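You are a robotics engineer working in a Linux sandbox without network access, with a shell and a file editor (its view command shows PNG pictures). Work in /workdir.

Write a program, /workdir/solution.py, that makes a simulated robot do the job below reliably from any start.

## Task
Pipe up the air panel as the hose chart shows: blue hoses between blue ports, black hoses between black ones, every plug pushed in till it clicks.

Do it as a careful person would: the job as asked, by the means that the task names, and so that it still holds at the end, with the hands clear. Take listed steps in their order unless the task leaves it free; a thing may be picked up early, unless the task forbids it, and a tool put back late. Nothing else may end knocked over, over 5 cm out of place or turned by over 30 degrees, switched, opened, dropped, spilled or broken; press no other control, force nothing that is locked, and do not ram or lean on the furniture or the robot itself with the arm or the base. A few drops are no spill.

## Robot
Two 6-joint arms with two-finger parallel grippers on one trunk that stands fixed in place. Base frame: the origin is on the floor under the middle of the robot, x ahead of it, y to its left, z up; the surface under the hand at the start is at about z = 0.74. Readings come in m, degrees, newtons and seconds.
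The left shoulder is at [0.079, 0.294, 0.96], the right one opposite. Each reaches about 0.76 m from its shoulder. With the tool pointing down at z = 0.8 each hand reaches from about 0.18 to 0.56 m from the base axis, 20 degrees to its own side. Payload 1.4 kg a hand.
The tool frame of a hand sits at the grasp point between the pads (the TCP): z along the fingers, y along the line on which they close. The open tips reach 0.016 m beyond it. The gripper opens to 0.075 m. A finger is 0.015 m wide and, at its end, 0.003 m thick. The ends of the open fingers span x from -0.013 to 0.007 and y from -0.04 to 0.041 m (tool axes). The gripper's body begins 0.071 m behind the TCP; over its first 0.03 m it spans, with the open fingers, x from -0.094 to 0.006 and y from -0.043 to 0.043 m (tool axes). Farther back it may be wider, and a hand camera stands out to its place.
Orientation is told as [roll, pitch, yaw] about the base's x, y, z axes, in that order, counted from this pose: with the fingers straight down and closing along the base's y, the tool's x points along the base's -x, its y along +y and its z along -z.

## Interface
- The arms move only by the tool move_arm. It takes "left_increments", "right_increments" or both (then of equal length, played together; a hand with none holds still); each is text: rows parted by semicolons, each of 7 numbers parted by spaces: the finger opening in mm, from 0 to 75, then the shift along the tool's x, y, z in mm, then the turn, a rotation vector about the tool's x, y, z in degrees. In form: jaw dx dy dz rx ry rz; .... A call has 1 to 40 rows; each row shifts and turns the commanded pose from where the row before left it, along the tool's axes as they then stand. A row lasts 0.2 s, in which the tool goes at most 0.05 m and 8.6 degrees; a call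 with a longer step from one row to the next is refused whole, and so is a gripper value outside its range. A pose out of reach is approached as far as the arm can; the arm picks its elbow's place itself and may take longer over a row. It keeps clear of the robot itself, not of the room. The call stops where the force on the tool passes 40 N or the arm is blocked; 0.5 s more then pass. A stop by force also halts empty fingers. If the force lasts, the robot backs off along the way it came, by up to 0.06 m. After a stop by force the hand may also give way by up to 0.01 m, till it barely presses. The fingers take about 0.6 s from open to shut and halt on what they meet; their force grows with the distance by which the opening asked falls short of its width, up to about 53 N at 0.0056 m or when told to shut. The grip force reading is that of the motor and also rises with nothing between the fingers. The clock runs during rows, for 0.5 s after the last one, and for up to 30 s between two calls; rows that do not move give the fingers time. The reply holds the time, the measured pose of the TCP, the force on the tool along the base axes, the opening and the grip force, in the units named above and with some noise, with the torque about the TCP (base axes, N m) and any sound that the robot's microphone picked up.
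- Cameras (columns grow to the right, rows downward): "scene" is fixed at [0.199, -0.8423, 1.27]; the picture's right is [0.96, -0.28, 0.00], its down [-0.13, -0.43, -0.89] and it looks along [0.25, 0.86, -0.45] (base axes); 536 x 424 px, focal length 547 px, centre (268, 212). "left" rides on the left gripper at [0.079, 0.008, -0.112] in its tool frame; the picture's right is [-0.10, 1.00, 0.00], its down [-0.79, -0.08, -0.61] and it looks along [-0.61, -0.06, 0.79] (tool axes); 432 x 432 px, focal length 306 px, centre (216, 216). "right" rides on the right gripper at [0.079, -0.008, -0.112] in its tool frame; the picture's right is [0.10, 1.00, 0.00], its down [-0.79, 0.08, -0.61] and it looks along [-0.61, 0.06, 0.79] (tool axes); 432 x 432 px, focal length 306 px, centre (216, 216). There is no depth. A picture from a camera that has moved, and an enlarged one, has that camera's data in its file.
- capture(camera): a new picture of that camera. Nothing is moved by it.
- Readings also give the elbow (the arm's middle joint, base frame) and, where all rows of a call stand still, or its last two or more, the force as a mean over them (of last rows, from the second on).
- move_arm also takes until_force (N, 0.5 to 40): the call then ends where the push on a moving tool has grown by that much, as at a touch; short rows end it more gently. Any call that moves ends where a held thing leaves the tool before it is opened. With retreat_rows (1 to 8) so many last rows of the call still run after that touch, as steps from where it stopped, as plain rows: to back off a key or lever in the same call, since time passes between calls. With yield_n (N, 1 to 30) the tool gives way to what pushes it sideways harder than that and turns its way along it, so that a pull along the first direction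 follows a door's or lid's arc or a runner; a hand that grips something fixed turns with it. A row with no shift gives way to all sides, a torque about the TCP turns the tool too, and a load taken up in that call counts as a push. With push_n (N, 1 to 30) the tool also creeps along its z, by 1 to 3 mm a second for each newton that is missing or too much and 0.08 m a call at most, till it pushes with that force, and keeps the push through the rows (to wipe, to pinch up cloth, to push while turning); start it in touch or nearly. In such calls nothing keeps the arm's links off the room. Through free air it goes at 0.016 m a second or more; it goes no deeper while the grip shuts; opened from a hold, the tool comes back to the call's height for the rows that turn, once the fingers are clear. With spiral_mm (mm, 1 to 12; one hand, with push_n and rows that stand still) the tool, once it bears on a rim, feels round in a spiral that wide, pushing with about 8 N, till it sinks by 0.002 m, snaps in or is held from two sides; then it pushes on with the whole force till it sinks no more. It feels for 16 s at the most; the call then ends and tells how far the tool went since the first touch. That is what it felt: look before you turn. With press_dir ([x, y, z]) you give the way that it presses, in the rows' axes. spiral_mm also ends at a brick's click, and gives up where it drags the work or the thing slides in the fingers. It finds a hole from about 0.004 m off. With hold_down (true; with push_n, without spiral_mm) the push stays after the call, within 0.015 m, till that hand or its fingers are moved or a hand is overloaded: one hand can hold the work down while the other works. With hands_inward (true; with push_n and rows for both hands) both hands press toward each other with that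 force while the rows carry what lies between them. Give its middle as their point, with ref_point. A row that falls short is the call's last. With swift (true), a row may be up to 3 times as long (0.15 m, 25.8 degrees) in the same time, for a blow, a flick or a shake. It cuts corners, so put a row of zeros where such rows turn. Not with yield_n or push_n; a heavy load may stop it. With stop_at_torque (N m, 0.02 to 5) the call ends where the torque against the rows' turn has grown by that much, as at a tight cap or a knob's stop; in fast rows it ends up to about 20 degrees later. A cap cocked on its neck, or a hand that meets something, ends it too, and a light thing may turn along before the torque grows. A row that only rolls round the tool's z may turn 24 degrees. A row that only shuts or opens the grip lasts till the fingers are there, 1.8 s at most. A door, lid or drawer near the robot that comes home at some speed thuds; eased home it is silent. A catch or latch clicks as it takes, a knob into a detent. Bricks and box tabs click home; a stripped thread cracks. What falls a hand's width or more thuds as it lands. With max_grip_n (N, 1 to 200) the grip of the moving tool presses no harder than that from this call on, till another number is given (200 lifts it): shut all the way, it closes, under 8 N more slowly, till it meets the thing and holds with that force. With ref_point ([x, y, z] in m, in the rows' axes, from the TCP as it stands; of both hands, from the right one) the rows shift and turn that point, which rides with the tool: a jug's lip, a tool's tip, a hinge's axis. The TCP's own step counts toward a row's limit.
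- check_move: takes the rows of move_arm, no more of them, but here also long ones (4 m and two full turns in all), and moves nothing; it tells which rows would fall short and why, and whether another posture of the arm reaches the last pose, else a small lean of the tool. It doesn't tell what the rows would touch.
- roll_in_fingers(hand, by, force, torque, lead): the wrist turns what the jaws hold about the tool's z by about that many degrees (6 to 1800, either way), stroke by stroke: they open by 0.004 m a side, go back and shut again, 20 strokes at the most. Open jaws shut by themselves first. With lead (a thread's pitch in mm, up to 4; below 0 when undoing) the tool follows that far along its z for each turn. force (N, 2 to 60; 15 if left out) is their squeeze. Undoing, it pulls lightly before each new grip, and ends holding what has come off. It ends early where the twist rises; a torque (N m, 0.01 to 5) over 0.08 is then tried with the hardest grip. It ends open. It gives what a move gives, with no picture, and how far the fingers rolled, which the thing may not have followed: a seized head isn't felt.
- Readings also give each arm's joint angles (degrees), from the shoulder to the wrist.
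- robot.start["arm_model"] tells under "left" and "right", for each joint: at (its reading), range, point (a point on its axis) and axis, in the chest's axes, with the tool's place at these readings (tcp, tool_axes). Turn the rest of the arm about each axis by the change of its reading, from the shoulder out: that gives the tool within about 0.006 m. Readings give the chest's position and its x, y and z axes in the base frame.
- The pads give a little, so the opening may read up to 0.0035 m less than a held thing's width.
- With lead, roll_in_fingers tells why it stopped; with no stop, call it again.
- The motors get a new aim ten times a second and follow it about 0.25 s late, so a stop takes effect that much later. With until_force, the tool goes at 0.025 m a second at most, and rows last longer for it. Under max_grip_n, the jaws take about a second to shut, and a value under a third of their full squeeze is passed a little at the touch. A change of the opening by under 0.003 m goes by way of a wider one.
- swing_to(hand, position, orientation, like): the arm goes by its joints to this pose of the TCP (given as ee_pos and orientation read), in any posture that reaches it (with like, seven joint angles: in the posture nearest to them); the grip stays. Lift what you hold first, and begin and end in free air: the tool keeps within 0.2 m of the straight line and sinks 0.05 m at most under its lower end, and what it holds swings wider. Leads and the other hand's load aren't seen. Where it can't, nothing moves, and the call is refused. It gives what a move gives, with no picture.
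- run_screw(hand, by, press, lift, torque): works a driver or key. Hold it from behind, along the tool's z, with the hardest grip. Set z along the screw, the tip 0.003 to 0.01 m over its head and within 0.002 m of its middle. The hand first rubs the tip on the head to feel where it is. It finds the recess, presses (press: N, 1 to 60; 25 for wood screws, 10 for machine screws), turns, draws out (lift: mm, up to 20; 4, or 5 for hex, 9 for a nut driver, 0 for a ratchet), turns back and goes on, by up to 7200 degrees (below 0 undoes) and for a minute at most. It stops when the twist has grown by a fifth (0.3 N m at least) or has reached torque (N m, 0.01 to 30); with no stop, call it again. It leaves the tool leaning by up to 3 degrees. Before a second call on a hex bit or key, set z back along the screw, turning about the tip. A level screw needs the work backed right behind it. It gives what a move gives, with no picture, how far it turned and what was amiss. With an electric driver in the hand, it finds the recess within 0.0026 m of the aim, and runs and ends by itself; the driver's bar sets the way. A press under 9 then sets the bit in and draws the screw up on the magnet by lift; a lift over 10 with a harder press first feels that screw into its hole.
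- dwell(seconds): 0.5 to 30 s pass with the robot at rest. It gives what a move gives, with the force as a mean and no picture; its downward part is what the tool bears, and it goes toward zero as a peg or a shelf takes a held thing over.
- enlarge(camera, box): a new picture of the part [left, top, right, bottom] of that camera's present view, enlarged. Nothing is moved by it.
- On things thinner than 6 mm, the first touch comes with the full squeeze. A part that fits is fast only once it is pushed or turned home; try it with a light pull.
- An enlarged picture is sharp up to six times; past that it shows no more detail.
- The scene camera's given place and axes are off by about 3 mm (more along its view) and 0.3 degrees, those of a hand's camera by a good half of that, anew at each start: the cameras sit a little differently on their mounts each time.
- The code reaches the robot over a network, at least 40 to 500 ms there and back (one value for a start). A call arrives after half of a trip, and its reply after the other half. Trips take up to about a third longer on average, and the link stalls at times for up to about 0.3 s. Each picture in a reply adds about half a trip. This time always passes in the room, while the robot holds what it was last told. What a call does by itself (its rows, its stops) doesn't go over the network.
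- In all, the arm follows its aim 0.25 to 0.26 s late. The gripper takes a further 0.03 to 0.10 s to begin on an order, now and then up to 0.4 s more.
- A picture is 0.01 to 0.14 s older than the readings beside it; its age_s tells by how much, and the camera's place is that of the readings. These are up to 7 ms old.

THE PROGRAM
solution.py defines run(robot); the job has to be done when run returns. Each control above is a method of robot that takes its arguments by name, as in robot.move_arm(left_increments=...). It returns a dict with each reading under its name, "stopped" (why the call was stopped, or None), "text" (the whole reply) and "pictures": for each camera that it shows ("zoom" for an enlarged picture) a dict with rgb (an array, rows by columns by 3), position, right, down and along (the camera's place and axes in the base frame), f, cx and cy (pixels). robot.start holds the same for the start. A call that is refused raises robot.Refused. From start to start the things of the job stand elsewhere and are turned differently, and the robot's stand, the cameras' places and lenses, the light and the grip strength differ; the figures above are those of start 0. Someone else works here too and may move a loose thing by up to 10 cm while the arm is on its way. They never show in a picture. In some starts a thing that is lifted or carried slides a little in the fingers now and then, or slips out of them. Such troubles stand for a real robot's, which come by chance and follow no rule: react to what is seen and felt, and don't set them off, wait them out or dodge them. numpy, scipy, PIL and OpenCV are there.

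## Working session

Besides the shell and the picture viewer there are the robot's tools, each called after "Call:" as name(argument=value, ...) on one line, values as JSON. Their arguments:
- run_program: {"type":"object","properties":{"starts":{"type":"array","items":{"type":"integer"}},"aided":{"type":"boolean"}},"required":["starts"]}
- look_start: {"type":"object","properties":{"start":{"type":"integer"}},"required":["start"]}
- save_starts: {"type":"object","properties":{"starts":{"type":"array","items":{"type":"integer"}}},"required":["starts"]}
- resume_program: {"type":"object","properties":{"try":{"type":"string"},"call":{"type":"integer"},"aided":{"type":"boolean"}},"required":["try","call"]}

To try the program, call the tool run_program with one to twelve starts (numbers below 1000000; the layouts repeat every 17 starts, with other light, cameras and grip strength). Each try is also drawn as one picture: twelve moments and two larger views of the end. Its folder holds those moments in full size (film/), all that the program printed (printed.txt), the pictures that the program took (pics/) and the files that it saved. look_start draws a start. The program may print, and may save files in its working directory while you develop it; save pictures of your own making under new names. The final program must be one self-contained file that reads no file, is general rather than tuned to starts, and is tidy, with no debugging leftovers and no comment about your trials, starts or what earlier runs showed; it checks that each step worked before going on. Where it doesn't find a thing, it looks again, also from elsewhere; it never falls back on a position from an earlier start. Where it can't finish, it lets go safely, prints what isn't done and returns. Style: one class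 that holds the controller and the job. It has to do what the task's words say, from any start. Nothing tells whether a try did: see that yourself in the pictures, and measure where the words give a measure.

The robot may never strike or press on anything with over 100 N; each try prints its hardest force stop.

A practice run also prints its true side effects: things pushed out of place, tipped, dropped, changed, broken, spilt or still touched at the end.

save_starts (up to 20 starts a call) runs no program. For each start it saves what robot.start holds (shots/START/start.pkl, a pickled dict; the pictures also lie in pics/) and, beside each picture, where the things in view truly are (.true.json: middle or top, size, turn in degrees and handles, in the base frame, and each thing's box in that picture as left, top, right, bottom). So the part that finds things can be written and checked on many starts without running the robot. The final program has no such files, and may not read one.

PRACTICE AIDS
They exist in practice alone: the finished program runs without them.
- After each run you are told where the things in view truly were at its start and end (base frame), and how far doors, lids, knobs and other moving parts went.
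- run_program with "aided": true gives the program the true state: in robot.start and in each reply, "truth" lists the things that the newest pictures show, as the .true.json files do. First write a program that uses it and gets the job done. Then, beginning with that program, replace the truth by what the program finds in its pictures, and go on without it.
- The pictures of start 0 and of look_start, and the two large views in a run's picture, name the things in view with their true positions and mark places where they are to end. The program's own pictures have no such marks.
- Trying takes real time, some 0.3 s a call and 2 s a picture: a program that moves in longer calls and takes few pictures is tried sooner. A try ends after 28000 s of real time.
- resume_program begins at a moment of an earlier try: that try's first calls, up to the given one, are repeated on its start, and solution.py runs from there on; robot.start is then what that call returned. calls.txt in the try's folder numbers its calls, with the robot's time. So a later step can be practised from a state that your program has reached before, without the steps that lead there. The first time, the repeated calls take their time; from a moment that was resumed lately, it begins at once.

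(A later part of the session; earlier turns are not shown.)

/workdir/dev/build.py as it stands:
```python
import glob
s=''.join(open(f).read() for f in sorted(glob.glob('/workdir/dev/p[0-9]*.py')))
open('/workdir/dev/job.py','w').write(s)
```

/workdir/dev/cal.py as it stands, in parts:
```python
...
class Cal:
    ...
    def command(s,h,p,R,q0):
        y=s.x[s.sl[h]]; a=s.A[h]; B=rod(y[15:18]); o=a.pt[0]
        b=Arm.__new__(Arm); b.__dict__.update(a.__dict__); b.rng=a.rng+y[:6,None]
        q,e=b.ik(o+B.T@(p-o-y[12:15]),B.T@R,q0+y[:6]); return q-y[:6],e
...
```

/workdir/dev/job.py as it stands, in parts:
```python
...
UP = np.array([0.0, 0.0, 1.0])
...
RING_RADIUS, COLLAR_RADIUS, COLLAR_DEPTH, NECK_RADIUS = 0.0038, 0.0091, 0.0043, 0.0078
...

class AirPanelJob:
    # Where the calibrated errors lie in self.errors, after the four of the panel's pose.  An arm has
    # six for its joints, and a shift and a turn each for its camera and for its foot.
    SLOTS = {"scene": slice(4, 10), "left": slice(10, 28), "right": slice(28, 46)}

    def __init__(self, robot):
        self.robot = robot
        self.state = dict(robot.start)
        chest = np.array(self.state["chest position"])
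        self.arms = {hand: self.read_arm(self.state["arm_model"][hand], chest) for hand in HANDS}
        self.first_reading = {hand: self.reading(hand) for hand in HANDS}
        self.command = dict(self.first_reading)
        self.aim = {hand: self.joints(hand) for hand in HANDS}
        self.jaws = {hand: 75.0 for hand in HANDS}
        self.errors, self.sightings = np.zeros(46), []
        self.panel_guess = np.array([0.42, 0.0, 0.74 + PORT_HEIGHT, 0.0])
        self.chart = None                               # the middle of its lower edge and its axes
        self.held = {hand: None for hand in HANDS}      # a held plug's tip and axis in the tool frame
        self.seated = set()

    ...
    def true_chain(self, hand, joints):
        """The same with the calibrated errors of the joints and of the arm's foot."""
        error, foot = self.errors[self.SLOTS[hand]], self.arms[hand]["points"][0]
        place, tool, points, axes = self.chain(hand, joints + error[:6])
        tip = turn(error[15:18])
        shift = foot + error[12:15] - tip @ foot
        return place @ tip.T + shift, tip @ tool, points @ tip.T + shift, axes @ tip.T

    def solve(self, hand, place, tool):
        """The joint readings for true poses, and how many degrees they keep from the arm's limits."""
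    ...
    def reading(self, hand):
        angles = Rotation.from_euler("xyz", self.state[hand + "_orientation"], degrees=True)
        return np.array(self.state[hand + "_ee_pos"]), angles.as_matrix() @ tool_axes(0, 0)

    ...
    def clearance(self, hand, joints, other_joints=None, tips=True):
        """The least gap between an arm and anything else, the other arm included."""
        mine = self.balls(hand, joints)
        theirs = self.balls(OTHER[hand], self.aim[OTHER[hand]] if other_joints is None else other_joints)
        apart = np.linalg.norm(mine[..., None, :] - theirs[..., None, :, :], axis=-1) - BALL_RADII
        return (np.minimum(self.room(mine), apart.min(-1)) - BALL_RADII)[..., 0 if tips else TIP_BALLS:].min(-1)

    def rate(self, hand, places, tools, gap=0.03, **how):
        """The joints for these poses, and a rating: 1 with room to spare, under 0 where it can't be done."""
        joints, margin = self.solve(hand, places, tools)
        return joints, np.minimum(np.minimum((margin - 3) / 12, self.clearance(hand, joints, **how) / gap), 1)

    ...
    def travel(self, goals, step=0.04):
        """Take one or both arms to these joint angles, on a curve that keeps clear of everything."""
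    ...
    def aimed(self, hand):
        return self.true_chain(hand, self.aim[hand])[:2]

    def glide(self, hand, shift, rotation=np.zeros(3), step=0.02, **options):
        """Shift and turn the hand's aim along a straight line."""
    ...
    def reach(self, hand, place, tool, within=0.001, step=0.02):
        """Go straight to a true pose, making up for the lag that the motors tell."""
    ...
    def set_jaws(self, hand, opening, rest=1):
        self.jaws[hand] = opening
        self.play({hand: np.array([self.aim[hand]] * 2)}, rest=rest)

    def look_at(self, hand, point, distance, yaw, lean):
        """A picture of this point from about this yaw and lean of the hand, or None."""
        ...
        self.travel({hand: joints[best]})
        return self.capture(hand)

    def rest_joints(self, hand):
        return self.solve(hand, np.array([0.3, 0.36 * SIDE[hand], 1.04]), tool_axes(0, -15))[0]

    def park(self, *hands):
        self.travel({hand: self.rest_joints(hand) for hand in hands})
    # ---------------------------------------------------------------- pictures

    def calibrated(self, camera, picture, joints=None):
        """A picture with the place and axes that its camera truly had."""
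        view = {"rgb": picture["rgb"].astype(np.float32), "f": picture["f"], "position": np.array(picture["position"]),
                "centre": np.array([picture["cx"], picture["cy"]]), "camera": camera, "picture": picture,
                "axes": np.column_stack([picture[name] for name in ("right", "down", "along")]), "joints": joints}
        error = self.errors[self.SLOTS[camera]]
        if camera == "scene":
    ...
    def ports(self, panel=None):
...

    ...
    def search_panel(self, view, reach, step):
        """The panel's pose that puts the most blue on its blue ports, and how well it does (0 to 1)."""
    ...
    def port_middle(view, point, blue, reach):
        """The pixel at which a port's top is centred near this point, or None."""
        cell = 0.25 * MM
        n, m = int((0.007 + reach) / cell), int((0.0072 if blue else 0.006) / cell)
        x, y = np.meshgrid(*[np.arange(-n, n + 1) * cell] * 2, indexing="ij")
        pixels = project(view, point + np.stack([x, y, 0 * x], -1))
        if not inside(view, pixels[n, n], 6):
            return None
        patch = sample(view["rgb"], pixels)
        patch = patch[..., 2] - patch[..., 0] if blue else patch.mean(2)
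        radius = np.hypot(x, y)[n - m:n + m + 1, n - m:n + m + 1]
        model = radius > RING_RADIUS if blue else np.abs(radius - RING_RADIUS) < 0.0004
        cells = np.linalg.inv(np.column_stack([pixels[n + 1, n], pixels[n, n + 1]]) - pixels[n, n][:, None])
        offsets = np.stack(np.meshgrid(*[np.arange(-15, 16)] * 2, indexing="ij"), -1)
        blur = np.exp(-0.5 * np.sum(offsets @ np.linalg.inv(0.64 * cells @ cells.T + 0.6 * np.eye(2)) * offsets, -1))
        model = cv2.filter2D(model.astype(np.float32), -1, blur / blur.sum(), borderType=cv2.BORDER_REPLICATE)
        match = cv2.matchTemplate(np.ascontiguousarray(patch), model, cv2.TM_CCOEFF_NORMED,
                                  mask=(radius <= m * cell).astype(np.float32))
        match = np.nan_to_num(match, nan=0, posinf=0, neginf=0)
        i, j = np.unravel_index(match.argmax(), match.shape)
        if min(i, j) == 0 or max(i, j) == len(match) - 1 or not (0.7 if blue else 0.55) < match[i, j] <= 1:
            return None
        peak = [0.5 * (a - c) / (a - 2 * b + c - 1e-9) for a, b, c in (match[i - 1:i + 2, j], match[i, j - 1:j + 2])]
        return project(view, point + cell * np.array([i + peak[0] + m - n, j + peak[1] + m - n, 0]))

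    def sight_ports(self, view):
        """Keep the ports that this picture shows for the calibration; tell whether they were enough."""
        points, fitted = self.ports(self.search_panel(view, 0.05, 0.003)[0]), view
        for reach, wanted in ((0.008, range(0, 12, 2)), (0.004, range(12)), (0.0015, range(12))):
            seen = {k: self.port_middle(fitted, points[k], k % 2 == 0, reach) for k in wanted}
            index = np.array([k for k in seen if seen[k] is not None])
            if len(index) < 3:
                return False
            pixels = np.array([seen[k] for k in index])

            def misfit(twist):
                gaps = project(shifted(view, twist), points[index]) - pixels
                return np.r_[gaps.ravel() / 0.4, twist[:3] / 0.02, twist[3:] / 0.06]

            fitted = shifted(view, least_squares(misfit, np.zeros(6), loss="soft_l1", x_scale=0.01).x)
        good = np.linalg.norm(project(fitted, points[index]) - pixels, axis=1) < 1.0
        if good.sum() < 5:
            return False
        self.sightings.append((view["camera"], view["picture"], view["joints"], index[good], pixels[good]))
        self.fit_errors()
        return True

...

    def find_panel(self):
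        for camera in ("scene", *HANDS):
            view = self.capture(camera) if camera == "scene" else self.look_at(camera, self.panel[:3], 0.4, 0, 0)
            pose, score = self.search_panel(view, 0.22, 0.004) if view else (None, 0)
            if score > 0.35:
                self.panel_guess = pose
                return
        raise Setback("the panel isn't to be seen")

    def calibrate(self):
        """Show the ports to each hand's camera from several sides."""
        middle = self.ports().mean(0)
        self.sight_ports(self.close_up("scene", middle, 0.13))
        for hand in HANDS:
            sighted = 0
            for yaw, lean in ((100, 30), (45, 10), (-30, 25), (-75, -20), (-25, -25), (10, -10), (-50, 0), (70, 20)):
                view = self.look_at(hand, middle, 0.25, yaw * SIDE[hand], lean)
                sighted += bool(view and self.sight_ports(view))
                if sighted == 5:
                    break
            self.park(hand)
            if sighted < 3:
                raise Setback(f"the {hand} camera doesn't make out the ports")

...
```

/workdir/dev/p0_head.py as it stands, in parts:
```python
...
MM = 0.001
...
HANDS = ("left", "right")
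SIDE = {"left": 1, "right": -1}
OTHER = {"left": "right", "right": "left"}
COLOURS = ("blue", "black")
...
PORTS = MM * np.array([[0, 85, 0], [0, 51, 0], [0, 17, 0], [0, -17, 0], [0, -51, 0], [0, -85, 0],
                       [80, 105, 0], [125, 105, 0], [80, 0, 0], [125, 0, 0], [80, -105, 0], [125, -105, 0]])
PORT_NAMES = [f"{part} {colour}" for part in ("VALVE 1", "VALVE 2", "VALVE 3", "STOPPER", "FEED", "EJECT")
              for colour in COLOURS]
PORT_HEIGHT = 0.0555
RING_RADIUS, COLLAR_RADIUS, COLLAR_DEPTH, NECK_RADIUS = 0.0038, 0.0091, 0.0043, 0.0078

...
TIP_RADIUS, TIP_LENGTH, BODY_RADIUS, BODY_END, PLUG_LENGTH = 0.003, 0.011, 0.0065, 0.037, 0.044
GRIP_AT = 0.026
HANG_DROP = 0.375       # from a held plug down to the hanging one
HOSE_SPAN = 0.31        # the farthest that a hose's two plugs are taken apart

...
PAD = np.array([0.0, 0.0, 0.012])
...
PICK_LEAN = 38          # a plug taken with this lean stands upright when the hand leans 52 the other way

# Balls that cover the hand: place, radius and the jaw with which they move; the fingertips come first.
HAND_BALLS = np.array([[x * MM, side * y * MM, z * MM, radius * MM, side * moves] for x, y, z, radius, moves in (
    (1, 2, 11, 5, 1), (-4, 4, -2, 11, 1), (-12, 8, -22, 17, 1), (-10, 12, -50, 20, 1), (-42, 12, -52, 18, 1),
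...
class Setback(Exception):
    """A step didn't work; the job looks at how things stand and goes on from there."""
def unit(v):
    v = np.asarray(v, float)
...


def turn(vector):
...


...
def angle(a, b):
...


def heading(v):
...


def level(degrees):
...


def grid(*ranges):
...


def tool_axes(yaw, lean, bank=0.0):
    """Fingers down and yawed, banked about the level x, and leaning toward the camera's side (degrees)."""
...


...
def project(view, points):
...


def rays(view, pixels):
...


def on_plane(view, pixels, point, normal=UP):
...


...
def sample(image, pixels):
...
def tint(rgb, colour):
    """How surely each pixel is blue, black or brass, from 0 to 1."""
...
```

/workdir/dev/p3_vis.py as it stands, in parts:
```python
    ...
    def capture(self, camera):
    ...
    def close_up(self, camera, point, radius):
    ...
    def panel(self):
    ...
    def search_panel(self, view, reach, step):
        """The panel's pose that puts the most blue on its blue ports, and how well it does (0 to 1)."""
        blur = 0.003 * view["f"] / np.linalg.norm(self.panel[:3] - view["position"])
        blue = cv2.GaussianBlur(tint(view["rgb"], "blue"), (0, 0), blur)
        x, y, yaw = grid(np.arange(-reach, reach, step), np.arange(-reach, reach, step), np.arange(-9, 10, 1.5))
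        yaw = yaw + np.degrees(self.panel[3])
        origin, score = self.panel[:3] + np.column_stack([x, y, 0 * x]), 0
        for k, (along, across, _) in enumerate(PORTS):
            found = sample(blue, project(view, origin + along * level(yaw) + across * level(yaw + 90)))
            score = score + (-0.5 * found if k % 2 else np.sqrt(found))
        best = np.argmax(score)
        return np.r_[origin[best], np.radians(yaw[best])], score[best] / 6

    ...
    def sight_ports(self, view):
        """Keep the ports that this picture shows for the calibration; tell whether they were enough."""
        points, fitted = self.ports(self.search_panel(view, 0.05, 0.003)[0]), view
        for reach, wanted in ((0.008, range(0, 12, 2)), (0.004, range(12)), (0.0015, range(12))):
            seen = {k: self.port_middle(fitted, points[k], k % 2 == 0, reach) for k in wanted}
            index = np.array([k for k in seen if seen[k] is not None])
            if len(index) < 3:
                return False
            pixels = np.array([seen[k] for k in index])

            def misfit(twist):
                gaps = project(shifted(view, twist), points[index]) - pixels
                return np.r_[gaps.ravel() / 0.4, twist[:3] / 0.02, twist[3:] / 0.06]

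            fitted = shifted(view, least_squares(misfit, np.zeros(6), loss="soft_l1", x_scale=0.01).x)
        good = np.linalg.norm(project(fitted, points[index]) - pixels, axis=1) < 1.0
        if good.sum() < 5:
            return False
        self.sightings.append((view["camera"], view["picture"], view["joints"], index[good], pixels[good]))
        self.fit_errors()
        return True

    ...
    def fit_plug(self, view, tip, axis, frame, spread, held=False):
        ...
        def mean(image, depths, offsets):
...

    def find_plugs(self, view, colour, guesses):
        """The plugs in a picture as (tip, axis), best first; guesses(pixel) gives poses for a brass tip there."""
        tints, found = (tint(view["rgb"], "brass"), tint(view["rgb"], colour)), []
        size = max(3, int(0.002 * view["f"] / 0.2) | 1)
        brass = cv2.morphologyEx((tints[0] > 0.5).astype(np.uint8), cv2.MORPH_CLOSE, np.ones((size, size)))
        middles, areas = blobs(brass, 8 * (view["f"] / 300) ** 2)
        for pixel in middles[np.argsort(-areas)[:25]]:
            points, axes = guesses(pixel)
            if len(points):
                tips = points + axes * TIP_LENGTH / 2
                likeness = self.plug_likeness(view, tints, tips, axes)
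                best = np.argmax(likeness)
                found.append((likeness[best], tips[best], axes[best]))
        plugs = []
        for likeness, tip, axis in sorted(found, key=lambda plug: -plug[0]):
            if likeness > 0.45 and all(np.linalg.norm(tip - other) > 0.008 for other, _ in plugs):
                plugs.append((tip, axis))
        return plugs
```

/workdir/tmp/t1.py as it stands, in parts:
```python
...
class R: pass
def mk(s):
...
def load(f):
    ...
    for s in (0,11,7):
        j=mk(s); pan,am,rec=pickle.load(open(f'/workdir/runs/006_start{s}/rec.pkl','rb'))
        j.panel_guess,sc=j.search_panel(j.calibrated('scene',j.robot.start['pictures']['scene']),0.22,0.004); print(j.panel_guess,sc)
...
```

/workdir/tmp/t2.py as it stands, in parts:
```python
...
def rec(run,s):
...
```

View /workdir/tmp/a.png

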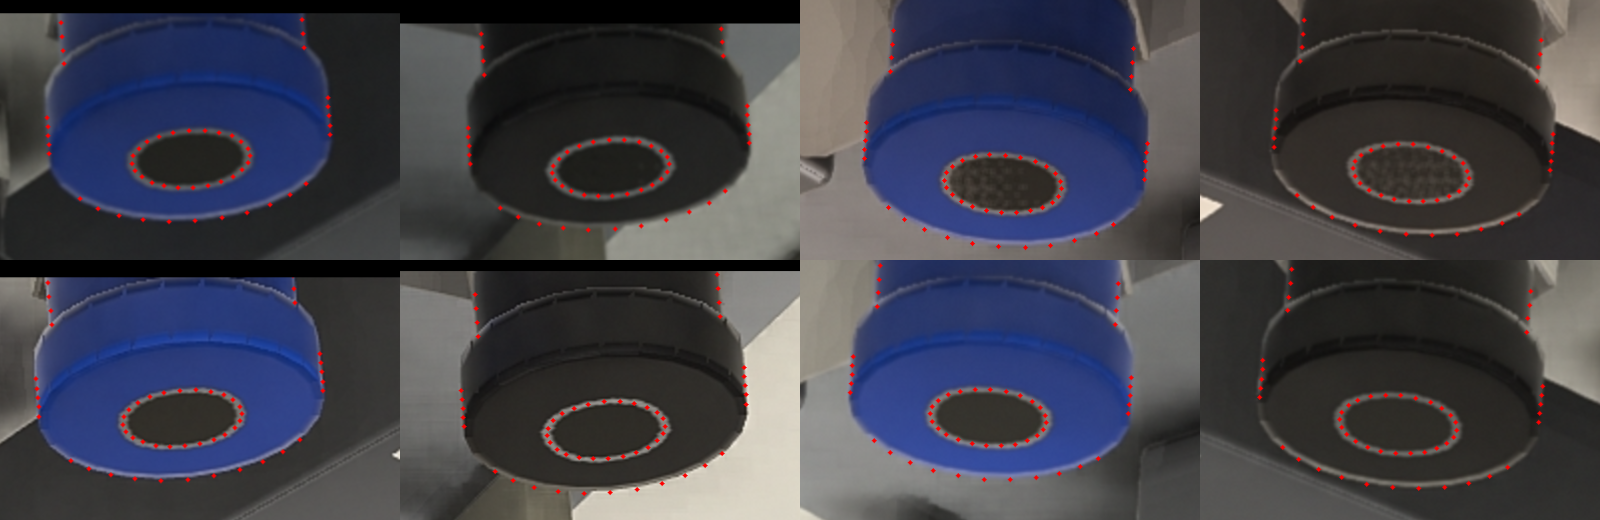

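```bash
cd /workdir && sed -i 's/0.0038, 0.0091, 0.0043, 0.0078/0.00385, 0.0092, 0.0043, 0.0079/' dev/p0_head.py && python3 dev/build.py; cat > tmp/t4.py <<'E'
from t2 import *
import job,re
src=open('/workdir/dev/job.py').read()
def variant(*subs):
    s=src
    for a,b in subs:
        assert a in s,a; s=s.replace(a,b)
    g={}; exec(s,g); return g['AirPanelJob']
for subs in ([],[("(0.0072 if blue else 0.006)","(0.0066 if blue else 0.0058)")],[("(0.0072 if blue else 0.006)","(0.0066 if blue else 0.0058)"),("radius > RING_RADIUS if","radius > RING_RADIUS+0.0002 if"),("< 0.0004","< 0.0003"),("axis=1) < 1.0","axis=1) < 1.0 + view['f']/2500")]):
    C=variant(*subs); print(subs)
    for s in (0,5):
        j0,V=rec('010',s); j=C(j0.robot); j.panel_guess=j0.panel_guess; j.fit_errors=lambda:0
        print([ int(j.sight_ports(j.calibrated(c,p,q)) and len(j.sightings[-1][3])) for c,p,q,tr in V[:12]])
    for s in (0,7,11):
        j=C(mk(s).robot); j.fit_errors=lambda:0; pan,am,R_=pickle.load(open(f'/workdir/runs/006_start{s}/rec.pkl','rb'))
        j.panel_guess,sc=j.search_panel(j.calibrated('scene',j.robot.start['pictures']['scene']),0.22,0.004); out=[]
        for h,p,st in R_[:1]+R_[1::3]:
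            j.state.update(st); out.append(int(j.sight_ports(j.calibrated(h,p)) and len(j.sightings[-1][3])))
        print(out)
        if not subs and s==0:
            v=j.calibrated('scene',R_[0][1]); P=j.ports(j.search_panel(v,.05,.003)[0]); im=cv2.resize(R_[0][1]['rgb'],None,fx=2,fy=2)
            for k in range(12):
                cv2.circle(im,tuple((project(v,P[k])*2).astype(int).tolist()),2,(255,0,0),-1); u=j.port_middle(v,P[k],k%2==0,0.008)
                if u is not None: cv2.circle(im,tuple((u*2).astype(int).tolist()),2,(0,255,0),-1)
            Image.fromarray(im[150:750]).save('/workdir/tmp/a.png')
E
cd tmp && python3 t4.py
```

```text
[]
[0, 0, 8, 7, 9, 11, 12, 6, 12, 11, 0, 11]
[0, 0, 9, 6, 11, 0, 0, 7, 8, 0, 11, 12]
[0, 11, 0, 11, 12, 11, 9, 11, 0, 0, 9]
[0, 12, 0, 9, 9, 11, 9, 10, 11, 8, 8]
[0, 11, 10, 9, 8, 11, 12, 12, 9, 11, 0]
[('(0.0072 if blue else 0.006)', '(0.0066 if blue else 0.0058)')]
[0, 0, 8, 7, 9, 11, 12, 6, 12, 11, 11, 11]
[0, 0, 9, 6, 11, 12, 0, 7, 8, 0, 11, 12]
[0, 12, 0, 11, 12, 11, 9, 11, 0, 0, 9]
[0, 12, 10, 9, 9, 11, 9, 10, 11, 8, 8]
[0, 11, 10, 9, 8, 11, 12, 12, 9, 11, 0]
[('(0.0072 if blue else 0.006)', '(0.0066 if blue else 0.0058)'), ('radius > RING_RADIUS if', 'radius > RING_RADIUS+0.0002 if'), ('< 0.0004', '< 0.0003'), ('axis=1) < 1.0', "axis=1) < 1.0 + view['f']/2500")]
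[0, 0, 8, 7, 9, 11, 12, 6, 12, 11, 11, 11]
[0, 0, 9, 6, 11, 12, 0, 7, 8, 0, 11, 12]
[0, 12, 0, 11, 12, 11, 9, 11, 0, 0, 9]
[0, 12, 10, 9, 9, 11, 9, 10, 11, 8, 8]
[0, 11, 10, 9, 8, 11, 12, 12, 10, 11, 0]
```

View /workdir/tmp/a.png

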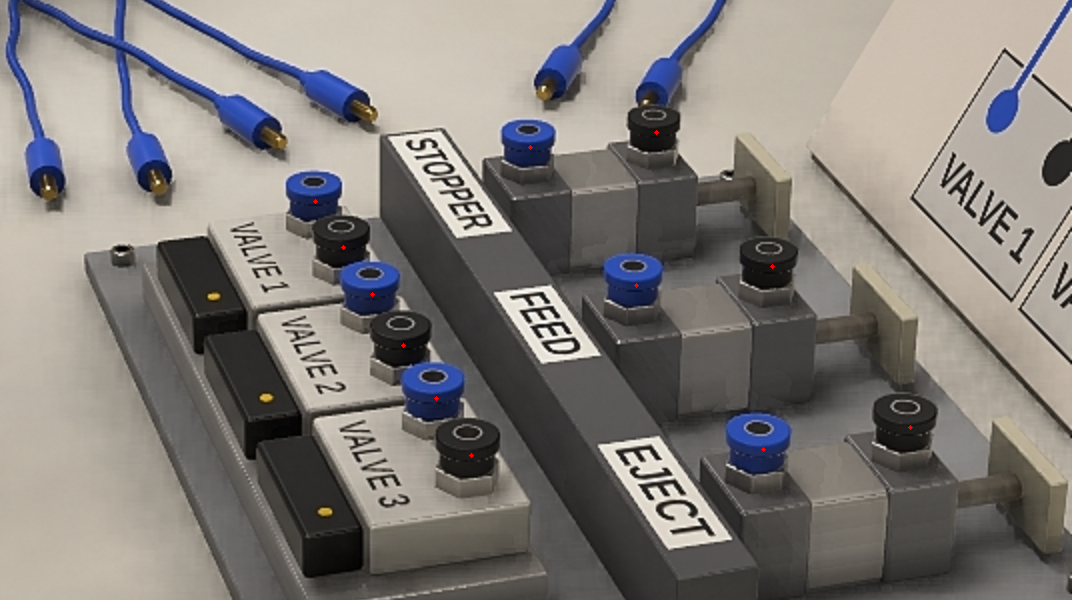

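```bash
cd /workdir && python3 - <<'E'
p='/workdir/dev/p3_vis.py'; s=open(p).read()
s=s.replace("(0.0072 if blue else 0.006)","(0.0066 if blue else 0.0058)")
s=s.replace("""            found = sample(blue, project(view, origin + along * level(yaw) + across * level(yaw + 90)))
""","""            collars = origin + along * level(yaw) + across * level(yaw + 90) - COLLAR_DEPTH * UP
            found = sample(blue, project(view, collars))
""").replace("((0.008, range(0, 12, 2))","((0.009, range(0, 12, 2))")
open(p,'w').write(s)
E
python3 dev/build.py; cd tmp; sed -i 's/^for subs in (\[\],.*/for subs in ([],):/' t4.py; python3 t4.py
cat > t5.py <<'E'
from t2 import *
for s in range(17):
    j=mk(s); t=time.time(); p,sc=j.search_panel(j.calibrated('scene',j.robot.start['pictures']['scene']),0.22,0.004); print(s,p,round(sc,2),j.robot.start['pictures']['scene']['position'],j.robot.start['right_ee_pos'])
E
python3 t5.py
```

```text
[]
[0, 11, 8, 7, 9, 11, 12, 6, 12, 11, 11, 11]
[0, 12, 9, 6, 11, 12, 11, 7, 8, 9, 11, 12]
[12, 12, 10, 11, 12, 11, 9, 11, 8, 10, 9]
[12, 12, 10, 9, 9, 11, 9, 10, 11, 0, 8]
[12, 11, 10, 9, 8, 11, 12, 12, 9, 11, 9]
0 [0.448  0.032  0.7955 0.    ] 0.97 [ 0.199  -0.8423  1.27  ] [0.2703, -0.052, 0.978]
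1 [ 0.404  -0.068   0.7955  0.    ] 0.96 [0.0652 0.7641 1.2311] [0.3102, -0.1245, 0.9786]
2 [ 0.456  -0.032   0.7955  0.    ] 0.94 [0.2417 1.1621 1.3081] [0.2634, -0.0799, 1.0213]
3 [ 0.464  -0.072   0.7955  0.    ] 0.88 [-0.2122 -1.5968  1.1769] [0.2411, -0.4829, 0.977]
4 [ 0.404  -0.116   0.7955  0.    ] 0.98 [ 0.1474 -0.9182  1.2578] [0.2949, -0.1566, 0.9781]
5 [ 0.448  -0.028   0.7955  0.    ] 0.95 [0.1345 0.7918 1.1473] [0.2808, -0.4336, 0.9775]
6 [ 0.344  -0.024   0.7955  0.    ] 0.96 [-0.0978 -1.1885  1.2824] [0.2754, -0.4421, 1.0181]
7 [ 0.396  -0.076   0.7955  0.    ] 0.93 [ 0.1134 -0.9285  1.0757] [0.3134, -0.1172, 0.9787]
8 [ 0.452  -0.076   0.7955  0.    ] 0.96 [0.0681 1.0447 1.3528] [0.3191, -0.0999, 0.9784]
9 [ 0.456  -0.112   0.7955  0.    ] 0.98 [-0.2031 -1.1352  1.207 ] [0.3075, -0.1359, 0.9788]
10 [0.408  0.048  0.7955 0.    ] 0.97 [ 0.2101 -0.8278  1.2756] [0.2658, -0.0696, 1.0161]
11 [ 0.396  -0.024   0.7955  0.    ] 0.96 [ 0.0121 -0.8523  1.1732] [0.2666, -0.0644, 0.9783]
12 [ 0.448  -0.052   0.7955  0.    ] 0.93 [ 0.3462 -0.9456  1.1055] [0.2673, -0.4552, 0.9773]
13 [ 0.4    -0.152   0.7955  0.    ] 0.98 [ 0.4102 -0.9866  1.1715] [0.2994, -0.2581, 0.9778]
14 [ 0.408  -0.116   0.7955  0.    ] 0.94 [ 0.4935 -0.9249  1.2335] [0.3087, -0.1332, 0.9789]
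15 [0.444  0.024  0.7955 0.    ] 0.98 [0.1044 0.8234 1.1774] [0.2678, -0.0542, 0.9788]
16 [ 0.352  -0.08    0.7955  0.    ] 0.97 [0.2114 0.7519 1.2311] [0.3105, -0.1231, 0.9787]
```

```bash
cd /workdir && python3 - <<'E'
p='/workdir/dev/p4_chart.py'; s=open(p).read()
i=s.index('    def find_panel'); j=s.index('        for hand in HANDS:\n            sighted')
s=s[:i]+'''    def find_panel(self):
        for camera in ("scene", *HANDS, "scene"):
            view = self.capture(camera) if camera == "scene" else self.look_at(camera, self.panel[:3], 0.4, 0, 0)
            pose, score = self.search_panel(view, 0.22, 0.004) if view else (None, 0)
            if score > 0.6:
                self.panel_guess = pose
                return
            self.park(*HANDS)
        raise Setback("the panel isn't to be seen")

    def calibrate(self):
        """Show the ports to each hand's camera from several sides."""
        middle = self.ports().mean(0)
        self.sight_ports(self.close_up("scene", middle, 0.13))
        self.park(*HANDS)
'''+s[j:]
open(p,'w').write(s)
p='/workdir/dev/p3_vis.py'; s=open(p).read()
s=s.replace("def find_plugs(self, view, colour, guesses):","def find_plugs(self, view, colour, guesses, least=0.45):").replace("likeness > 0.45","likeness > least")
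s+='''
    def lying_plugs(self, view, colour):
        def guesses(pixel):
            x, y, way = grid([-1.2, 0, 1.2], [-1.2, 0, 1.2], np.arange(0, 360, 4))
            middle = on_plane(view, pixel, (self.table + BODY_RADIUS) * UP)
            return middle + MM * np.column_stack([x, y, 0 * x]), level(way)

        return self.find_plugs(view, colour, guesses)

    def plug_near(self, view, colour, tip, axis, reach, tilt, held=False):
        """The tip and axis of an upright or held plug within this reach and tilt of a guess, or None."""
        middle = tip - axis * TIP_LENGTH / 2 - view["position"]

        def guesses(pixel):
            ray = rays(view, pixel)
            if np.linalg.norm(np.cross(ray, middle)) > reach:
                return (), ()
            far, spin, aside = grid(np.linspace(-reach, reach, 9), np.radians(np.arange(-tilt, tilt + 1, 2)), [-1, 0, 1])
            points = view["position"] + np.outer(ray @ middle + far, ray) + np.outer(aside * MM, np.cross(ray, axis))
            return points, turn(np.outer(spin, ray)) @ axis

        for rough_tip, rough_axis in self.find_plugs(view, colour, guesses, 0.2 if held else 0.35):
            ray = unit(rough_tip - view["position"])
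            across = unit(np.cross(rough_axis, ray))
            frame = np.column_stack([across, np.cross(ray, across), ray])
            spread = [0.002, 0.002, reach / 2, np.radians(tilt) / 4, 0, 0.05]
            if held:
                rough_tip = view["position"] + ray * (ray @ (tip - view["position"]))
            found_tip, found_axis, share = self.fit_plug(view, rough_tip, rough_axis, frame, spread, held)
            if share > 0.4:
                return found_tip, found_axis
        return None
'''
open(p,'w').write(s)
p='/workdir/dev/p0_head.py'; s=open(p).read()
s=s.replace('''HANG_DROP = 0.375       # from a held plug down to the hanging one
''','''HOSE_LENGTH, HOSE_BEND = 0.368, 0.02
''').replace('''
# Balls that cover the hand''','''PLUG_AXIS = np.array([np.cos(np.radians(PICK_LEAN)), 0.0, np.sin(np.radians(PICK_LEAN))])
HOVER = 0.04            # the hand looks at a lying plug from this far over its grasp
HANG_HEIGHT = 0.16      # a hanging plug is taken this far over the table

# Balls that cover the hand''')
open(p,'w').write(s)
E
cat > dev/p5_pick.py <<'E'

    # ---------------------------------------------------------------- taking a plug from the table

    def plan_grasp(self, hand, tip, axis):
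        """The merit of the best way to take a lying plug, and its flip, lean and bank."""
        ways = np.column_stack(grid([180, 0], [PICK_LEAN, 30, 20, 10, 0, -10], np.arange(-30, 31, 6)))
        flip, lean, bank = ways.T
        places, tools = self.grasp_pose(tip, axis, ways.T)
        rating = np.min([self.rate(hand, places + height * UP, tools, 0.012, tips=False)[1] for height in (0, HOVER)], 0)
        merit = 1 + 0.6 * rating + (flip == 180) * (0.1 + (lean == PICK_LEAN)) + lean / 200 - (bank / 25) ** 2 / 2
        best = np.argmax(merit * (rating > 0))
        return merit[best] * (rating[best] > 0), ways[best]

    @staticmethod
    def grasp_pose(tip, axis, way):
        tools = tool_axes(heading(axis) + way[0], way[1], way[2])
        return tip - GRIP_AT * axis - tools @ PAD, tools

    @staticmethod
    def crowding(view, tip, axis):
        """How much lies where the fingers go beside a plug, from 0 to 1."""
        depth, offset = (MM * values[:, None] for values in grid(np.arange(16, 40, 2), np.r_[-18:-10, 11:19]))
        pixels = project(view, tip - depth * axis + offset * np.cross(UP, axis))
        return min(1.0, 6 * sum(sample(tint(view["rgb"], colour), pixels).mean() for colour in COLOURS))

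    def survey(self, colour):
        """Look over the table for a loose plug of this colour; gives the hand, its way, the tip and the axis."""
        side, best = 1 if colour == "blue" else -1, (0,)
        for along, across in ((0.0, 0.22), (0.17, 0.22), (-0.1, 0.26), (0.1, 0.36), (0.26, 0.18), (-0.08, 0.05),
                              (-0.08, -0.1), (0.0, -0.22), (0.17, -0.22), (0.1, -0.36)):
            hand = HANDS[side * across < 0]
            if np.abs(self.aim[OTHER[hand]] - self.rest_joints(OTHER[hand])).max() > 0.2:
                self.park(OTHER[hand])
            self.jaws[hand] = 75
            spot = np.r_[self.panel[:2] + [along, side * across], self.table]
            view = self.look_at(hand, spot, 0.28, 90 * SIDE[hand], 20)
            for tip, axis in self.lying_plugs(view, colour) if view else ():
                merit, way = self.plan_grasp(hand, tip, axis)
                merit *= 1 - 0.6 * self.crowding(view, tip, axis)
                merit *= 0.5 ** sum(np.linalg.norm(tip - missed) < 0.015 for missed in self.misses)
                best = max(best, (merit, hand, way, tip, axis), key=lambda entry: entry[0])
            if best[0] > (2 if along == 0 and across > 0 else 0):
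                return best[1:]
        raise Setback(f"no loose {colour} plug is to be seen within reach")

    def pick(self, colour):
        hand, way, tip, axis = self.survey(colour)
        self.misses.append(tip)
        self.jaws[hand] = 28
        place, tool = self.grasp_pose(tip, axis, way)
        self.travel({hand: self.solve(hand, place + HOVER * UP, tool)[0]})
        for height in (0.016, 0.004):
            view = self.close_up(hand, tip - 0.02 * axis, 0.042)
            seen = [plug for plug in self.lying_plugs(view, colour)
                    if np.linalg.norm(plug[0] - tip) < 0.018 and angle(plug[1], axis) < 20]
            if not seen:
                self.glide(hand, 0.06 * UP)
                raise Setback("the plug isn't where it was")
            tip, axis, _ = self.fit_plug(view, *seen[0], np.eye(3), [0.002, 0.002, 0.002, 0.01, 0.01, 0.05])
            place, tool = self.grasp_pose(tip, axis, way)
            self.reach(hand, place + height * UP, tool, 0.0015)
        self.glide(hand, (place[2] - self.pose(hand)[0][2] - 0.002) * UP, step=0.005)
        self.grip(hand, tip, axis)
        self.glide(hand, HOVER * UP, step=0.01)
        self.check_grip(hand)
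        self.misses.pop()
        self.measure_held(hand, colour)

    def grip(self, hand, tip, axis):
        place, tool = self.pose(hand)
        self.set_jaws(hand, 0, rest=4)
        self.held[hand] = (tip - place) @ tool * [1, 0, 1], unit(axis @ tool * [1, 0, 1])

    def check_grip(self, *hands):
        for hand in hands:
            width = self.state[hand + "_width"]
            if not 0.009 < width < 0.0145:
                self.held[hand] = None
                raise Setback(f"the {hand} hand holds no plug (opening {width / MM:.1f} mm)")

    def held_plug(self, hand):
        place, tool = self.pose(hand)
        return place + tool @ self.held[hand][0], tool @ self.held[hand][1]

    def measure_held(self, hand, colour, view=None):
        """See how the plug sits in the fingers; tells whether it was made out."""
        tip, axis = self.held_plug(hand)
        view = view or self.close_up(hand, tip - 0.015 * axis, 0.032)
        found = self.plug_near(view, colour, tip, axis, 0.012, 10, held=True)
        if found:
            place, tool = self.pose(hand)
            self.held[hand] = (found[0] - place) @ tool, found[1] @ tool
        return bool(found)

    def sits_well(self, hand):
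        """Whether the hand can stand the plug upright on a port and stay clear of the panel."""
        tip, axis = self.held[hand]
        return angle(axis, PLUG_AXIS) < 10 and 0.02 < (tip - PAD) @ axis < 0.036
E
cat > dev/p6_hang.py <<'E'

    # ---------------------------------------------------------------- taking the other plug in the air

    def hang_offset(self, hand, tools):
        """From the tool to the middle of the plug that hangs at the far end of the held hose."""
        tip, axis = self.held[hand]
        out = -tools @ axis
        half = np.radians(angle(out, -UP))[..., None] / 2
        bend = 2 * HOSE_BEND * (np.sin(half) * unit(out * [1, 1, 0]) + (1 - np.cos(half)) * UP)
        return tools @ (tip - PLUG_LENGTH * axis) + bend - (HOSE_LENGTH + PLUG_LENGTH - GRIP_AT) * UP

    def taking_joints(self, hand, points, back, other_joints=None):
        """The best joints, and their rating, to wait this far from each point where a plug hangs."""
        yaws = SIDE[hand] * np.arange(-100, 1, 10)
        tools = tool_axes(yaws, PICK_LEAN - 90)
        places = points[..., None, :] - tools @ PAD
        tools = np.broadcast_to(tools, places.shape + (3,))
        rating = self.rate(hand, places + 0.03 * level(yaws), tools, other_joints=other_joints)[1]
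        joints, waiting = self.rate(hand, places - back * level(yaws), tools, other_joints=other_joints)
        rating = np.minimum(rating, waiting) - abs(SIDE[hand] * yaws + 45) / 300
        best = np.argmax(rating, -1)[..., None]
        return np.take_along_axis(joints, best[..., None], -2)[..., 0, :], rating.max(-1)

    def plan_meeting(self, holder):
        """The holder's joints for dangling the free plug where the other hand can take it, and that place."""
        along, across = grid(np.arange(-0.08, 0.07, 0.02), np.arange(-0.05, 0.24, 0.02))
        points = np.column_stack([self.panel[0] + along, self.panel[1] + SIDE[holder] * across,
                                  np.full(len(along), self.table + HANG_HEIGHT)])
        yaws = SIDE[holder] * np.arange(-70, 21, 10)
        tools = tool_axes(yaws, -30)
        places = points[:, None] - self.hang_offset(holder, tools)
        joints, holding = self.rate(holder, places, np.broadcast_to(tools, places.shape + (3,)),
                                    other_joints=self.rest_joints(OTHER[holder]))
        holding = holding - abs(SIDE[holder] * yaws + 30) / 300
        joints = joints[range(len(points)), holding.argmax(1)]
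        taking = self.taking_joints(OTHER[holder], points, 0.08, joints[:, None])[1]
        best = np.argmax(np.minimum(holding.max(1), taking) + 2 * across - 2 * abs(along + 0.04))
        return joints[best], points[best]

    def lift_hose(self, holder):
        """Raise the held plug till the other one hangs free; gives the place where it should hang."""
        joints, point = self.plan_meeting(holder)
        place, tool = self.aimed(holder)
        if place[2] < self.table + 0.1:
            top, top_tool = self.true_chain(holder, joints)[:2]
            stops = top + np.linspace(0, 1, 11)[:, None] * (place - top) * [1, 1, 0]
            over, rating = self.rate(holder, stops, np.broadcast_to(top_tool, (11, 3, 3)))
            self.travel({holder: over[np.argmax(np.arange(11) * (rating > 0.3))]}, 0.03)
        self.travel({holder: joints}, 0.025)
        self.check_grip(holder)
        return point

    def take_hanging(self, holder, colour):
        hand, point = OTHER[holder], self.lift_hose(holder)
        self.jaws[hand] = 60
        self.travel({hand: self.taking_joints(hand, point, 0.08)[0]})
        self.call("dwell", seconds=2)
        plug, tool = (point - GRIP_AT * UP, -UP), self.aimed(hand)[1]
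        forward = unit(tool[:, 2] * [1, 1, 0])
        plug = self.plug_near(self.capture(hand), colour, *plug, 0.1, 30)
        for back in (0.04, 0, 0, 0, 0):
            self.check_grip(holder)
            if plug is None:
                raise Setback("the hanging plug isn't to be seen")
            tip, axis = plug
            tool = self.lined_up(tool_axes(heading(forward), PICK_LEAN - 90), PLUG_AXIS, axis)
            place = tip - GRIP_AT * axis - tool @ PAD + (0.002 - back) * forward
            if np.linalg.norm(place - self.pose(hand)[0]) < 0.003 and not back:
                break
            self.jaws[hand] = 60 if back else 40
            self.reach(hand, place, tool, 0.0015, 0.012)
            plug = self.plug_near(self.close_up(hand, tip - 0.02 * axis, 0.035 + back / 2), colour, *plug, 0.03, 16)
        self.grip(hand, tip, axis)
        self.check_grip(hand, holder)
        self.measure_held(hand, colour)

    @staticmethod
    def lined_up(tools, local, direction):
        """These tool axes, turned the shortest way till a direction in the tool frame lies as wanted."""
        now = tools @ local
        return turn(unit(np.cross(now, direction)) * np.radians(angle(now, direction))[..., None]) @ tools

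    def let_go(self, hand, back=0.05):
        self.set_jaws(hand, 28, rest=2)
        self.held[hand] = None
        self.glide(hand, -back * self.aimed(hand)[1][:, 2], step=0.015)

    def hand_over(self, hand):
        """Let a plug that sits badly hang from the other hand, so that it can be taken anew."""
        joints, point = self.plan_meeting(OTHER[hand])
        below = self.taking_joints(hand, point + 0.06 * UP, 0.02, joints)[0]
        self.travel({OTHER[hand]: joints, hand: below}, 0.025)
        self.let_go(hand)
E
cat > dev/p7_seat.py <<'E'

    # ---------------------------------------------------------------- seating a plug

    def upright(self, hand, point, yaw):
        """The pose that stands the held plug upright with its tip at this point."""
        tip, axis = self.held[hand]
        tools = self.lined_up(tool_axes(yaw, PICK_LEAN - 90), axis, -UP)
        return point - tools @ tip, tools

    def plan_seating(self, hand, port):
        """Yaws for seating a plug in this port, with the joints to wait over it and their merits."""
        yaws, top = SIDE[hand] * np.arange(-110, 31, 7), self.ports()[port]
        away = self.rest_joints(OTHER[hand])
        joints, merit = self.rate(hand, *self.upright(hand, top + 0.05 * UP, yaws), other_joints=away)
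        down = self.rate(hand, *self.upright(hand, top - TIP_LENGTH * UP, yaws), 0.02, other_joints=away, tips=False)[1]
        merit = np.minimum(merit, down)
        for other in self.ports()[list(self.seated)]:
            behind = np.clip((top - other) @ level(yaws).T, 0, 0.16)[:, None]
            merit = np.minimum(merit, np.linalg.norm(top - behind * level(yaws) - other, axis=1) / 0.03)
        return yaws, joints, merit - abs(SIDE[hand] * yaws + 50) / 200

    def bring_to_ports(self, targets):
        """Carry the held plugs over their ports; gives each hand's yaw."""
        plans = {hand: self.plan_seating(hand, port) for hand, port in targets.items()}
        if len(plans) == 2:
            (_, left, left_merit), (_, right, right_merit) = plans["left"], plans["right"]
            apart = self.clearance("left", np.broadcast_to(left[:, None], (len(left), *right.shape)), right)
            merit = np.minimum(np.minimum.outer(left_merit, right_merit), apart / 0.02)
            merit = merit + 0.2 * np.add.outer(left_merit, right_merit)
            picks = dict(zip(HANDS, np.unravel_index(merit.argmax(), merit.shape)))
        else:
            picks = {hand: plan[2].argmax() for hand, plan in plans.items()}
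        self.travel({hand: plans[hand][1][k] for hand, k in picks.items()}, 0.025)
        self.check_grip(*targets)
        return {hand: plans[hand][0][k] for hand, k in picks.items()}

    def line_up(self, hand, port, yaw):
        """Guide the plug's tip by camera till it stands just over the port; gives the port's top as seen."""
        top, colour = self.ports()[port], COLOURS[port % 2]
        self.measure_held(hand, colour)
        for height in (0.018, 0.006, 0.006, 0.006):
            self.reach(hand, *self.upright(hand, top + height * UP, yaw), step=0.012)
            self.check_grip(hand)
            view = self.close_up(hand, top + (0.008 + height / 2) * UP, 0.026 + height / 2)
            seen = self.fit_port(view, top)
            top = top if seen is None else seen
            self.measure_held(hand, colour, view)
            if height < 0.01 and np.linalg.norm((self.held_plug(hand)[0] - top)[:2]) < 0.0012:
                break
        return top

    def push_home(self, hand, top):
        """Push the plug down till it clicks or the arm gives way too far; tells whether it clicked."""
        gap = self.held_plug(hand)[0] - top
        slack = self.pose(hand)[0] - self.aimed(hand)[0]
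        clicked, shift = False, -gap - 0.004 * UP
        for _ in range(8):
            clicked = "snap" in str(self.glide(hand, shift, step=0.003).get("heard"))
            lag = self.pose(hand)[0] - self.aimed(hand)[0] - slack
            if clicked or lag[2] > 0.014:
                break
            shift = -0.004 * UP
        self.glide(hand, lag if clicked else lag + 0.02 * UP, step=0.005)
        return clicked

    def seat(self, hand, port, yaw):
        for _ in range(3):
            if self.push_home(hand, self.line_up(hand, port, yaw)):
                self.seated.add(port)
                self.let_go(hand)
                self.park(hand)
                return
        raise Setback(f"the plug doesn't click into {PORT_NAMES[port]}")
E
cat > dev/p8_main.py <<'E'

    # ---------------------------------------------------------------- the job

    def step(self, pair):
        """Do the next thing that this hose needs."""
        colour = COLOURS[pair[0] % 2]
        free = sorted((port for port in pair if port not in self.seated), key=lambda port: -PORTS[port, 1])
        holders = [hand for hand in HANDS if self.held[hand]]
        self.check_grip(*holders)
        awkward = [hand for hand in holders if not self.sits_well(hand)]
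        if not holders:
            self.pick(colour)
        elif len(holders) < len(free):
            self.take_hanging(holders[0], colour)
        elif awkward and len(holders) == 2:
            self.hand_over(awkward[0])
        else:
            targets = dict(zip(holders, free))
            yaws = self.bring_to_ports(targets)
            for hand, port in targets.items():
                self.seat(hand, port, yaws[hand])

    def fit_hose(self, pair):
        for _ in range(12):
            try:
                self.step(pair)
            except Setback as setback:
                print(f"{PORT_NAMES[pair[1]]}: {setback}")
                raise
            if self.seated.issuperset(pair):
                return

    def run(self):
        self.find_panel()
        self.calibrate()
        pairs = self.read_chart()
        for pair in sorted(pairs, key=lambda pair: (abs(PORTS[pair[1], 1]), PORTS[pair[1], 1], -pair[1])):
            self.fit_hose(pair)


def run(robot):
    AirPanelJob(robot).run()
E
sed -i 's/        self.seated = set()/        self.seated, self.misses = set(), []/' dev/p0_init.py
cat > dev/wrap.py <<'E'
"""Development wrapper: logs calls, records pictures and state, compares with the truth."""
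import sys,os,pickle,traceback,copy
from job import *
np.set_printoptions(precision=4,suppress=True,linewidth=200,legacy='1.25')
def mm(v): return np.round(np.asarray(v)*1000,1)
class Dbg(AirPanelJob):
    def __init__(s,robot):
        super().__init__(robot); s.V=[]; s.n=0; s.snaps={}; s.truth=[]; s.depth=0
    def snapshot(s):
        return copy.deepcopy({k:getattr(s,k) for k in s.__dict__ if k not in('robot','V','snaps','state','sightings','arms','depth')})
    def call(s,name,**k):
        r=super().call(name,**k); s.n+=1
        if r.get('truth'): s.truth=r['truth']
        if name in('capture','enlarge'):
            c=k['camera']; s.V.append((s.n,c,r['pictures']['zoom' if name=='enlarge' else c],None if c=='scene' else s.joints(c),r.get('truth')))
        if r.get('stopped') or r.get('heard'): s.say('  !!',name,r.get('stopped'),r.get('heard'))
        with open('calls.log','a') as f:
            print(s.n,'%.1f'%r['t'],name,*['| %s %s lag %s F %s w %.1f'%(h[0],s.pose(h)[0].round(3),mm(s.reading(h)[0]-s.command[h][0]),s.state[h+'_ft_force'],s.state[h+'_width']*1000) for h in HANDS if h+'_increments' in k],r.get('heard') or '',file=f)
        return r
    def say(s,*a): print('#%d t%.0f'%(s.n,s.state['t']),*a)
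    def vs(s,plug):
        if plug is None: return 'None'
        c=plug[0]-0.022*plug[1]; T=[t for t in s.truth if 'plug' in t['name']]
        if not T: return 'c %s ax %s'%(c.round(3),plug[1].round(2))
        t=min(T,key=lambda t:np.linalg.norm(c-t['centre']))
        return 'c %s err %s tilt %.0f/%s'%(c.round(3),mm(c-t['centre']),angle(plug[1],-UP),t['tilt'])
    def plug_near(s,view,colour,tip,axis,reach,tilt,held=False):
        r=super().plug_near(view,colour,tip,axis,reach,tilt,held)
        if not held: s.say('  hanging',s.vs(r),'moved',None if r is None else mm(r[0]-tip))
        return r
    def measure_held(s,hand,colour,view=None):
        r=super().measure_held(hand,colour,view); t,a=s.held[hand]
        s.say('  held',hand,r,'tip',mm(t),'ang %.1f side %.1f'%(np.degrees(np.arctan2(a[2],a[0])),np.degrees(a[1])),'out %.1f'%((t-PAD)@a*1000),'off %.1f'%(np.cross(t-PAD,a)[1]*1000),s.vs(s.held_plug(hand))); return r
    def fit_port(s,view,p):
        r=super().fit_port(view,p); s.say('  port',None if r is None else (r.round(4),mm(r-p))); return r
    def push_home(s,hand,top):
        s.say(' push gap',mm(s.held_plug(hand)[0]-top)); r=super().push_home(hand,top); s.say(' pushed',r); return r
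    def survey(s,*a):
        r=super().survey(*a); s.say(' survey',r[0],r[1],s.vs(r[2:]),'head %.0f'%heading(r[3])); return r
    def grip(s,hand,tip,axis):
        super().grip(hand,tip,axis); s.say(' grip',hand,s.vs((tip,axis)),'w',s.state[hand+'_width'])
    def plan_meeting(s,h):
        r=super().plan_meeting(h); p,R=s.true_chain(h,r[0])[:2]; s.say(' meeting',r[1].round(3),'holder',p.round(3),'yaw %.0f'%heading(R[:,2])); return r
    def bring_to_ports(s,t):
        r=super().bring_to_ports(t); s.say(' at ports',t,r); return r
    def step(s,pair):
        s.snaps[s.n]=s.snapshot(); s.say('STEP',pair,'held',[h for h in HANDS if s.held[h]],'seated',sorted(s.seated)); return super().step(pair)
    def read_chart(s):
        if getattr(s,'pairs_',None): return s.pairs_
        s.pairs_=super().read_chart(); s.say('chart',s.pairs_,'panel',s.panel,[len(x[3]) for x in s.sightings]); return s.pairs_
def go(robot,resume=None,cls=Dbg):
    sys.stdout=open('log.txt','w',buffering=1)
    if resume:
        run,n=resume; rec=pickle.load(open(f'/workdir/runs/{run}/rec.pkl','rb')); now=dict(robot.start)
        class Rb:
            start=rec['start']
            def __getattr__(s,k): return getattr(robot,k)
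        j=cls(Rb()); j.__dict__.update(rec['snaps'][n]); j.state.update(now); j.find_panel=j.calibrate=lambda:None
    else: j=cls(robot)
    try: j.run()
    except Exception: traceback.print_exc(file=sys.stdout)
    finally:
        j.say('END seated',sorted(j.seated))
        pickle.dump(dict(start=j.robot.start,last=j.snapshot() if not resume else None,V=j.V,snaps=j.snaps,errors=j.errors,guess=j.panel_guess),open('rec.pkl','wb'))
E
sed -i "s/not in('robot','V','snaps','state','sightings','arms','depth')/not in('robot','V','snaps','state','sightings','arms','depth','find_panel','calibrate')/" dev/wrap.py
cat > solution.py <<'E'
import sys; sys.path.insert(0,'/workdir/dev')
import wrap
def run(robot): wrap.go(robot)
E
python3 dev/build.py; cat > tmp/t6.py <<'E'
from t2 import *
j,V=rec('010',0); j.held={'left':None,'right':None}
for h in HANDS: j.aim[h]=j.rest_joints(h)
for s in (0,5):
  j,V=rec('010',s)
  for h in HANDS: j.aim[h]=j.rest_joints(h)
  for (c,p,q,tr),col in zip(V[-12:-8],['blue','blue','black','black']):
    v=j.calibrated(c,p,q); t=time.time(); P=j.lying_plugs(v,col); T=np.array([t['centre'] for t in tr if t['name']==col+' hose plug'])
    print(s,col,len(T),len(P),round(time.time()-t,2))
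    for tip,ax in P:
        cc=tip-0.022*ax; e=cc-T[np.argmin(np.linalg.norm(T-cc,axis=1))]; m,w=j.plan_grasp(c,tip,ax); print('   ',cc.round(3),(e*1000).round(),round(heading(ax)),round(m,2),w,round(j.crowding(v,tip,ax),2))
  for h in HANDS:
    j.held[h]=(PAD+GRIP_AT*PLUG_AXIS,PLUG_AXIS)
  for h in HANDS:
    t=time.time(); q,p=j.plan_meeting(h); print(h,np.degrees(q).round(),p,j.true_chain(h,q)[0],time.time()-t, j.taking_joints(OTHER[h],p,0.08,q))
  print(j.plan_seating('left',1)[2].round(1),j.plan_seating('right',9)[2].round(1))
E
cd tmp; python3 t6.py
```

```text
0 blue 6 4 0.01
    [0.614 0.268 0.747] [-11.   5.   1.] -124 1.53 [180 -10 -12] 0.0
    [0.581 0.289 0.747] [-11.   4.   1.] -124 1.62 [180 -10  -6] 0.0
    [0.376 0.257 0.747] [-9.  4.  1.] -96 2.89 [180  38   0] 0.0
    [0.494 0.29  0.747] [-11.   5.   1.] -68 2.89 [180  38   0] 0.14
0 blue 5 2 0.01
    [0.459 0.278 0.747] [-8.  7.  0.] -68 2.89 [180  38   0] 1.0
    [0.415 0.253 0.747] [-8.  6.  1.] -92 2.89 [180  38   0] 0.01
0 black 5 6 0.03
    [ 0.458 -0.22   0.747] [-2.  6.  1.] 84 2.89 [180  38   0] 0.0
    [ 0.605 -0.205  0.747] [33. 23.  1.] 116 1.62 [ 0 10 -6] 0.0
    [ 0.498 -0.226  0.747] [-2.  5.  1.] 84 2.89 [180  38   0] 1.0
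    [ 0.569 -0.221  0.747] [-3.  7.  1.] 112 1.72 [180  10   6] 0.0
    [ 0.35  -0.198  0.747] [-3.  1.  1.] 68 2.75 [180  38   0] 0.0
    [ 0.314 -0.182  0.747] [-2.  2.  1.] 72 2.87 [180  38   0] 0.0
0 black 5 4 0.02
    [ 0.571 -0.224  0.747] [-1.  4.  1.] 112 1.68 [180  20  12] 0.0
    [ 0.461 -0.222  0.747] [1. 4. 1.] 88 2.89 [180  38   0] 0.0
    [ 0.607 -0.208  0.747] [35. 20.  1.] 112 1.62 [ 0 10 -6] 0.0
    [ 0.501 -0.229  0.747] [1. 2. 1.] 88 2.89 [180  38   0] 1.0Traceback (most recent call last):
  File "/workdir/tmp/t6.py", line 15, in <module>
    t=time.time(); q,p=j.plan_meeting(h); print(h,np.degrees(q).round(),p,j.true_chain(h,q)[0],time.time()-t, j.taking_joints(OTHER[h],p,0.08,q))
                       ~~~~~~~~~~~~~~^^^
  File "/workdir/dev/job.py", line 951, in plan_meeting
    joints, holding = self.rate(holder, places, np.broadcast_to(tools, places.shape + (3,)),
                      ~~~~~~~~~^^^^^^^^^^^^^^^^^^^^^^^^^^^^^^^^^^^^^^^^^^^^^^^^^^^^^^^^^^^^^
                                other_joints=self.rest_joints(OTHER[holder]))
                                ^^^^^^^^^^^^^^^^^^^^^^^^^^^^^^^^^^^^^^^^^^^^^
  File "/workdir/dev/job.py", line 294, in rate
    joints, margin = self.solve(hand, places, tools)
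                     ~~~~~~~~~~^^^^^^^^^^^^^^^^^^^^^
  File "/workdir/dev/job.py", line 227, in solve
    back = turn(-yaw[..., None] * axes[0])
  File "/workdir/dev/job.py", line 75, in turn
    return Rotation.from_rotvec(vector).as_matrix()
           ~~~~~~~~~~~~~~~~~~~~^^^^^^^^
  File "scipy/spatial/transform/_rotation.pyx", line 1280, in scipy.spatial.transform._rotation.Rotation.from_rotvec
ValueError: Expected `rot_vec` to have shape (3,) or (N, 3), got (120, 10, 3)
```

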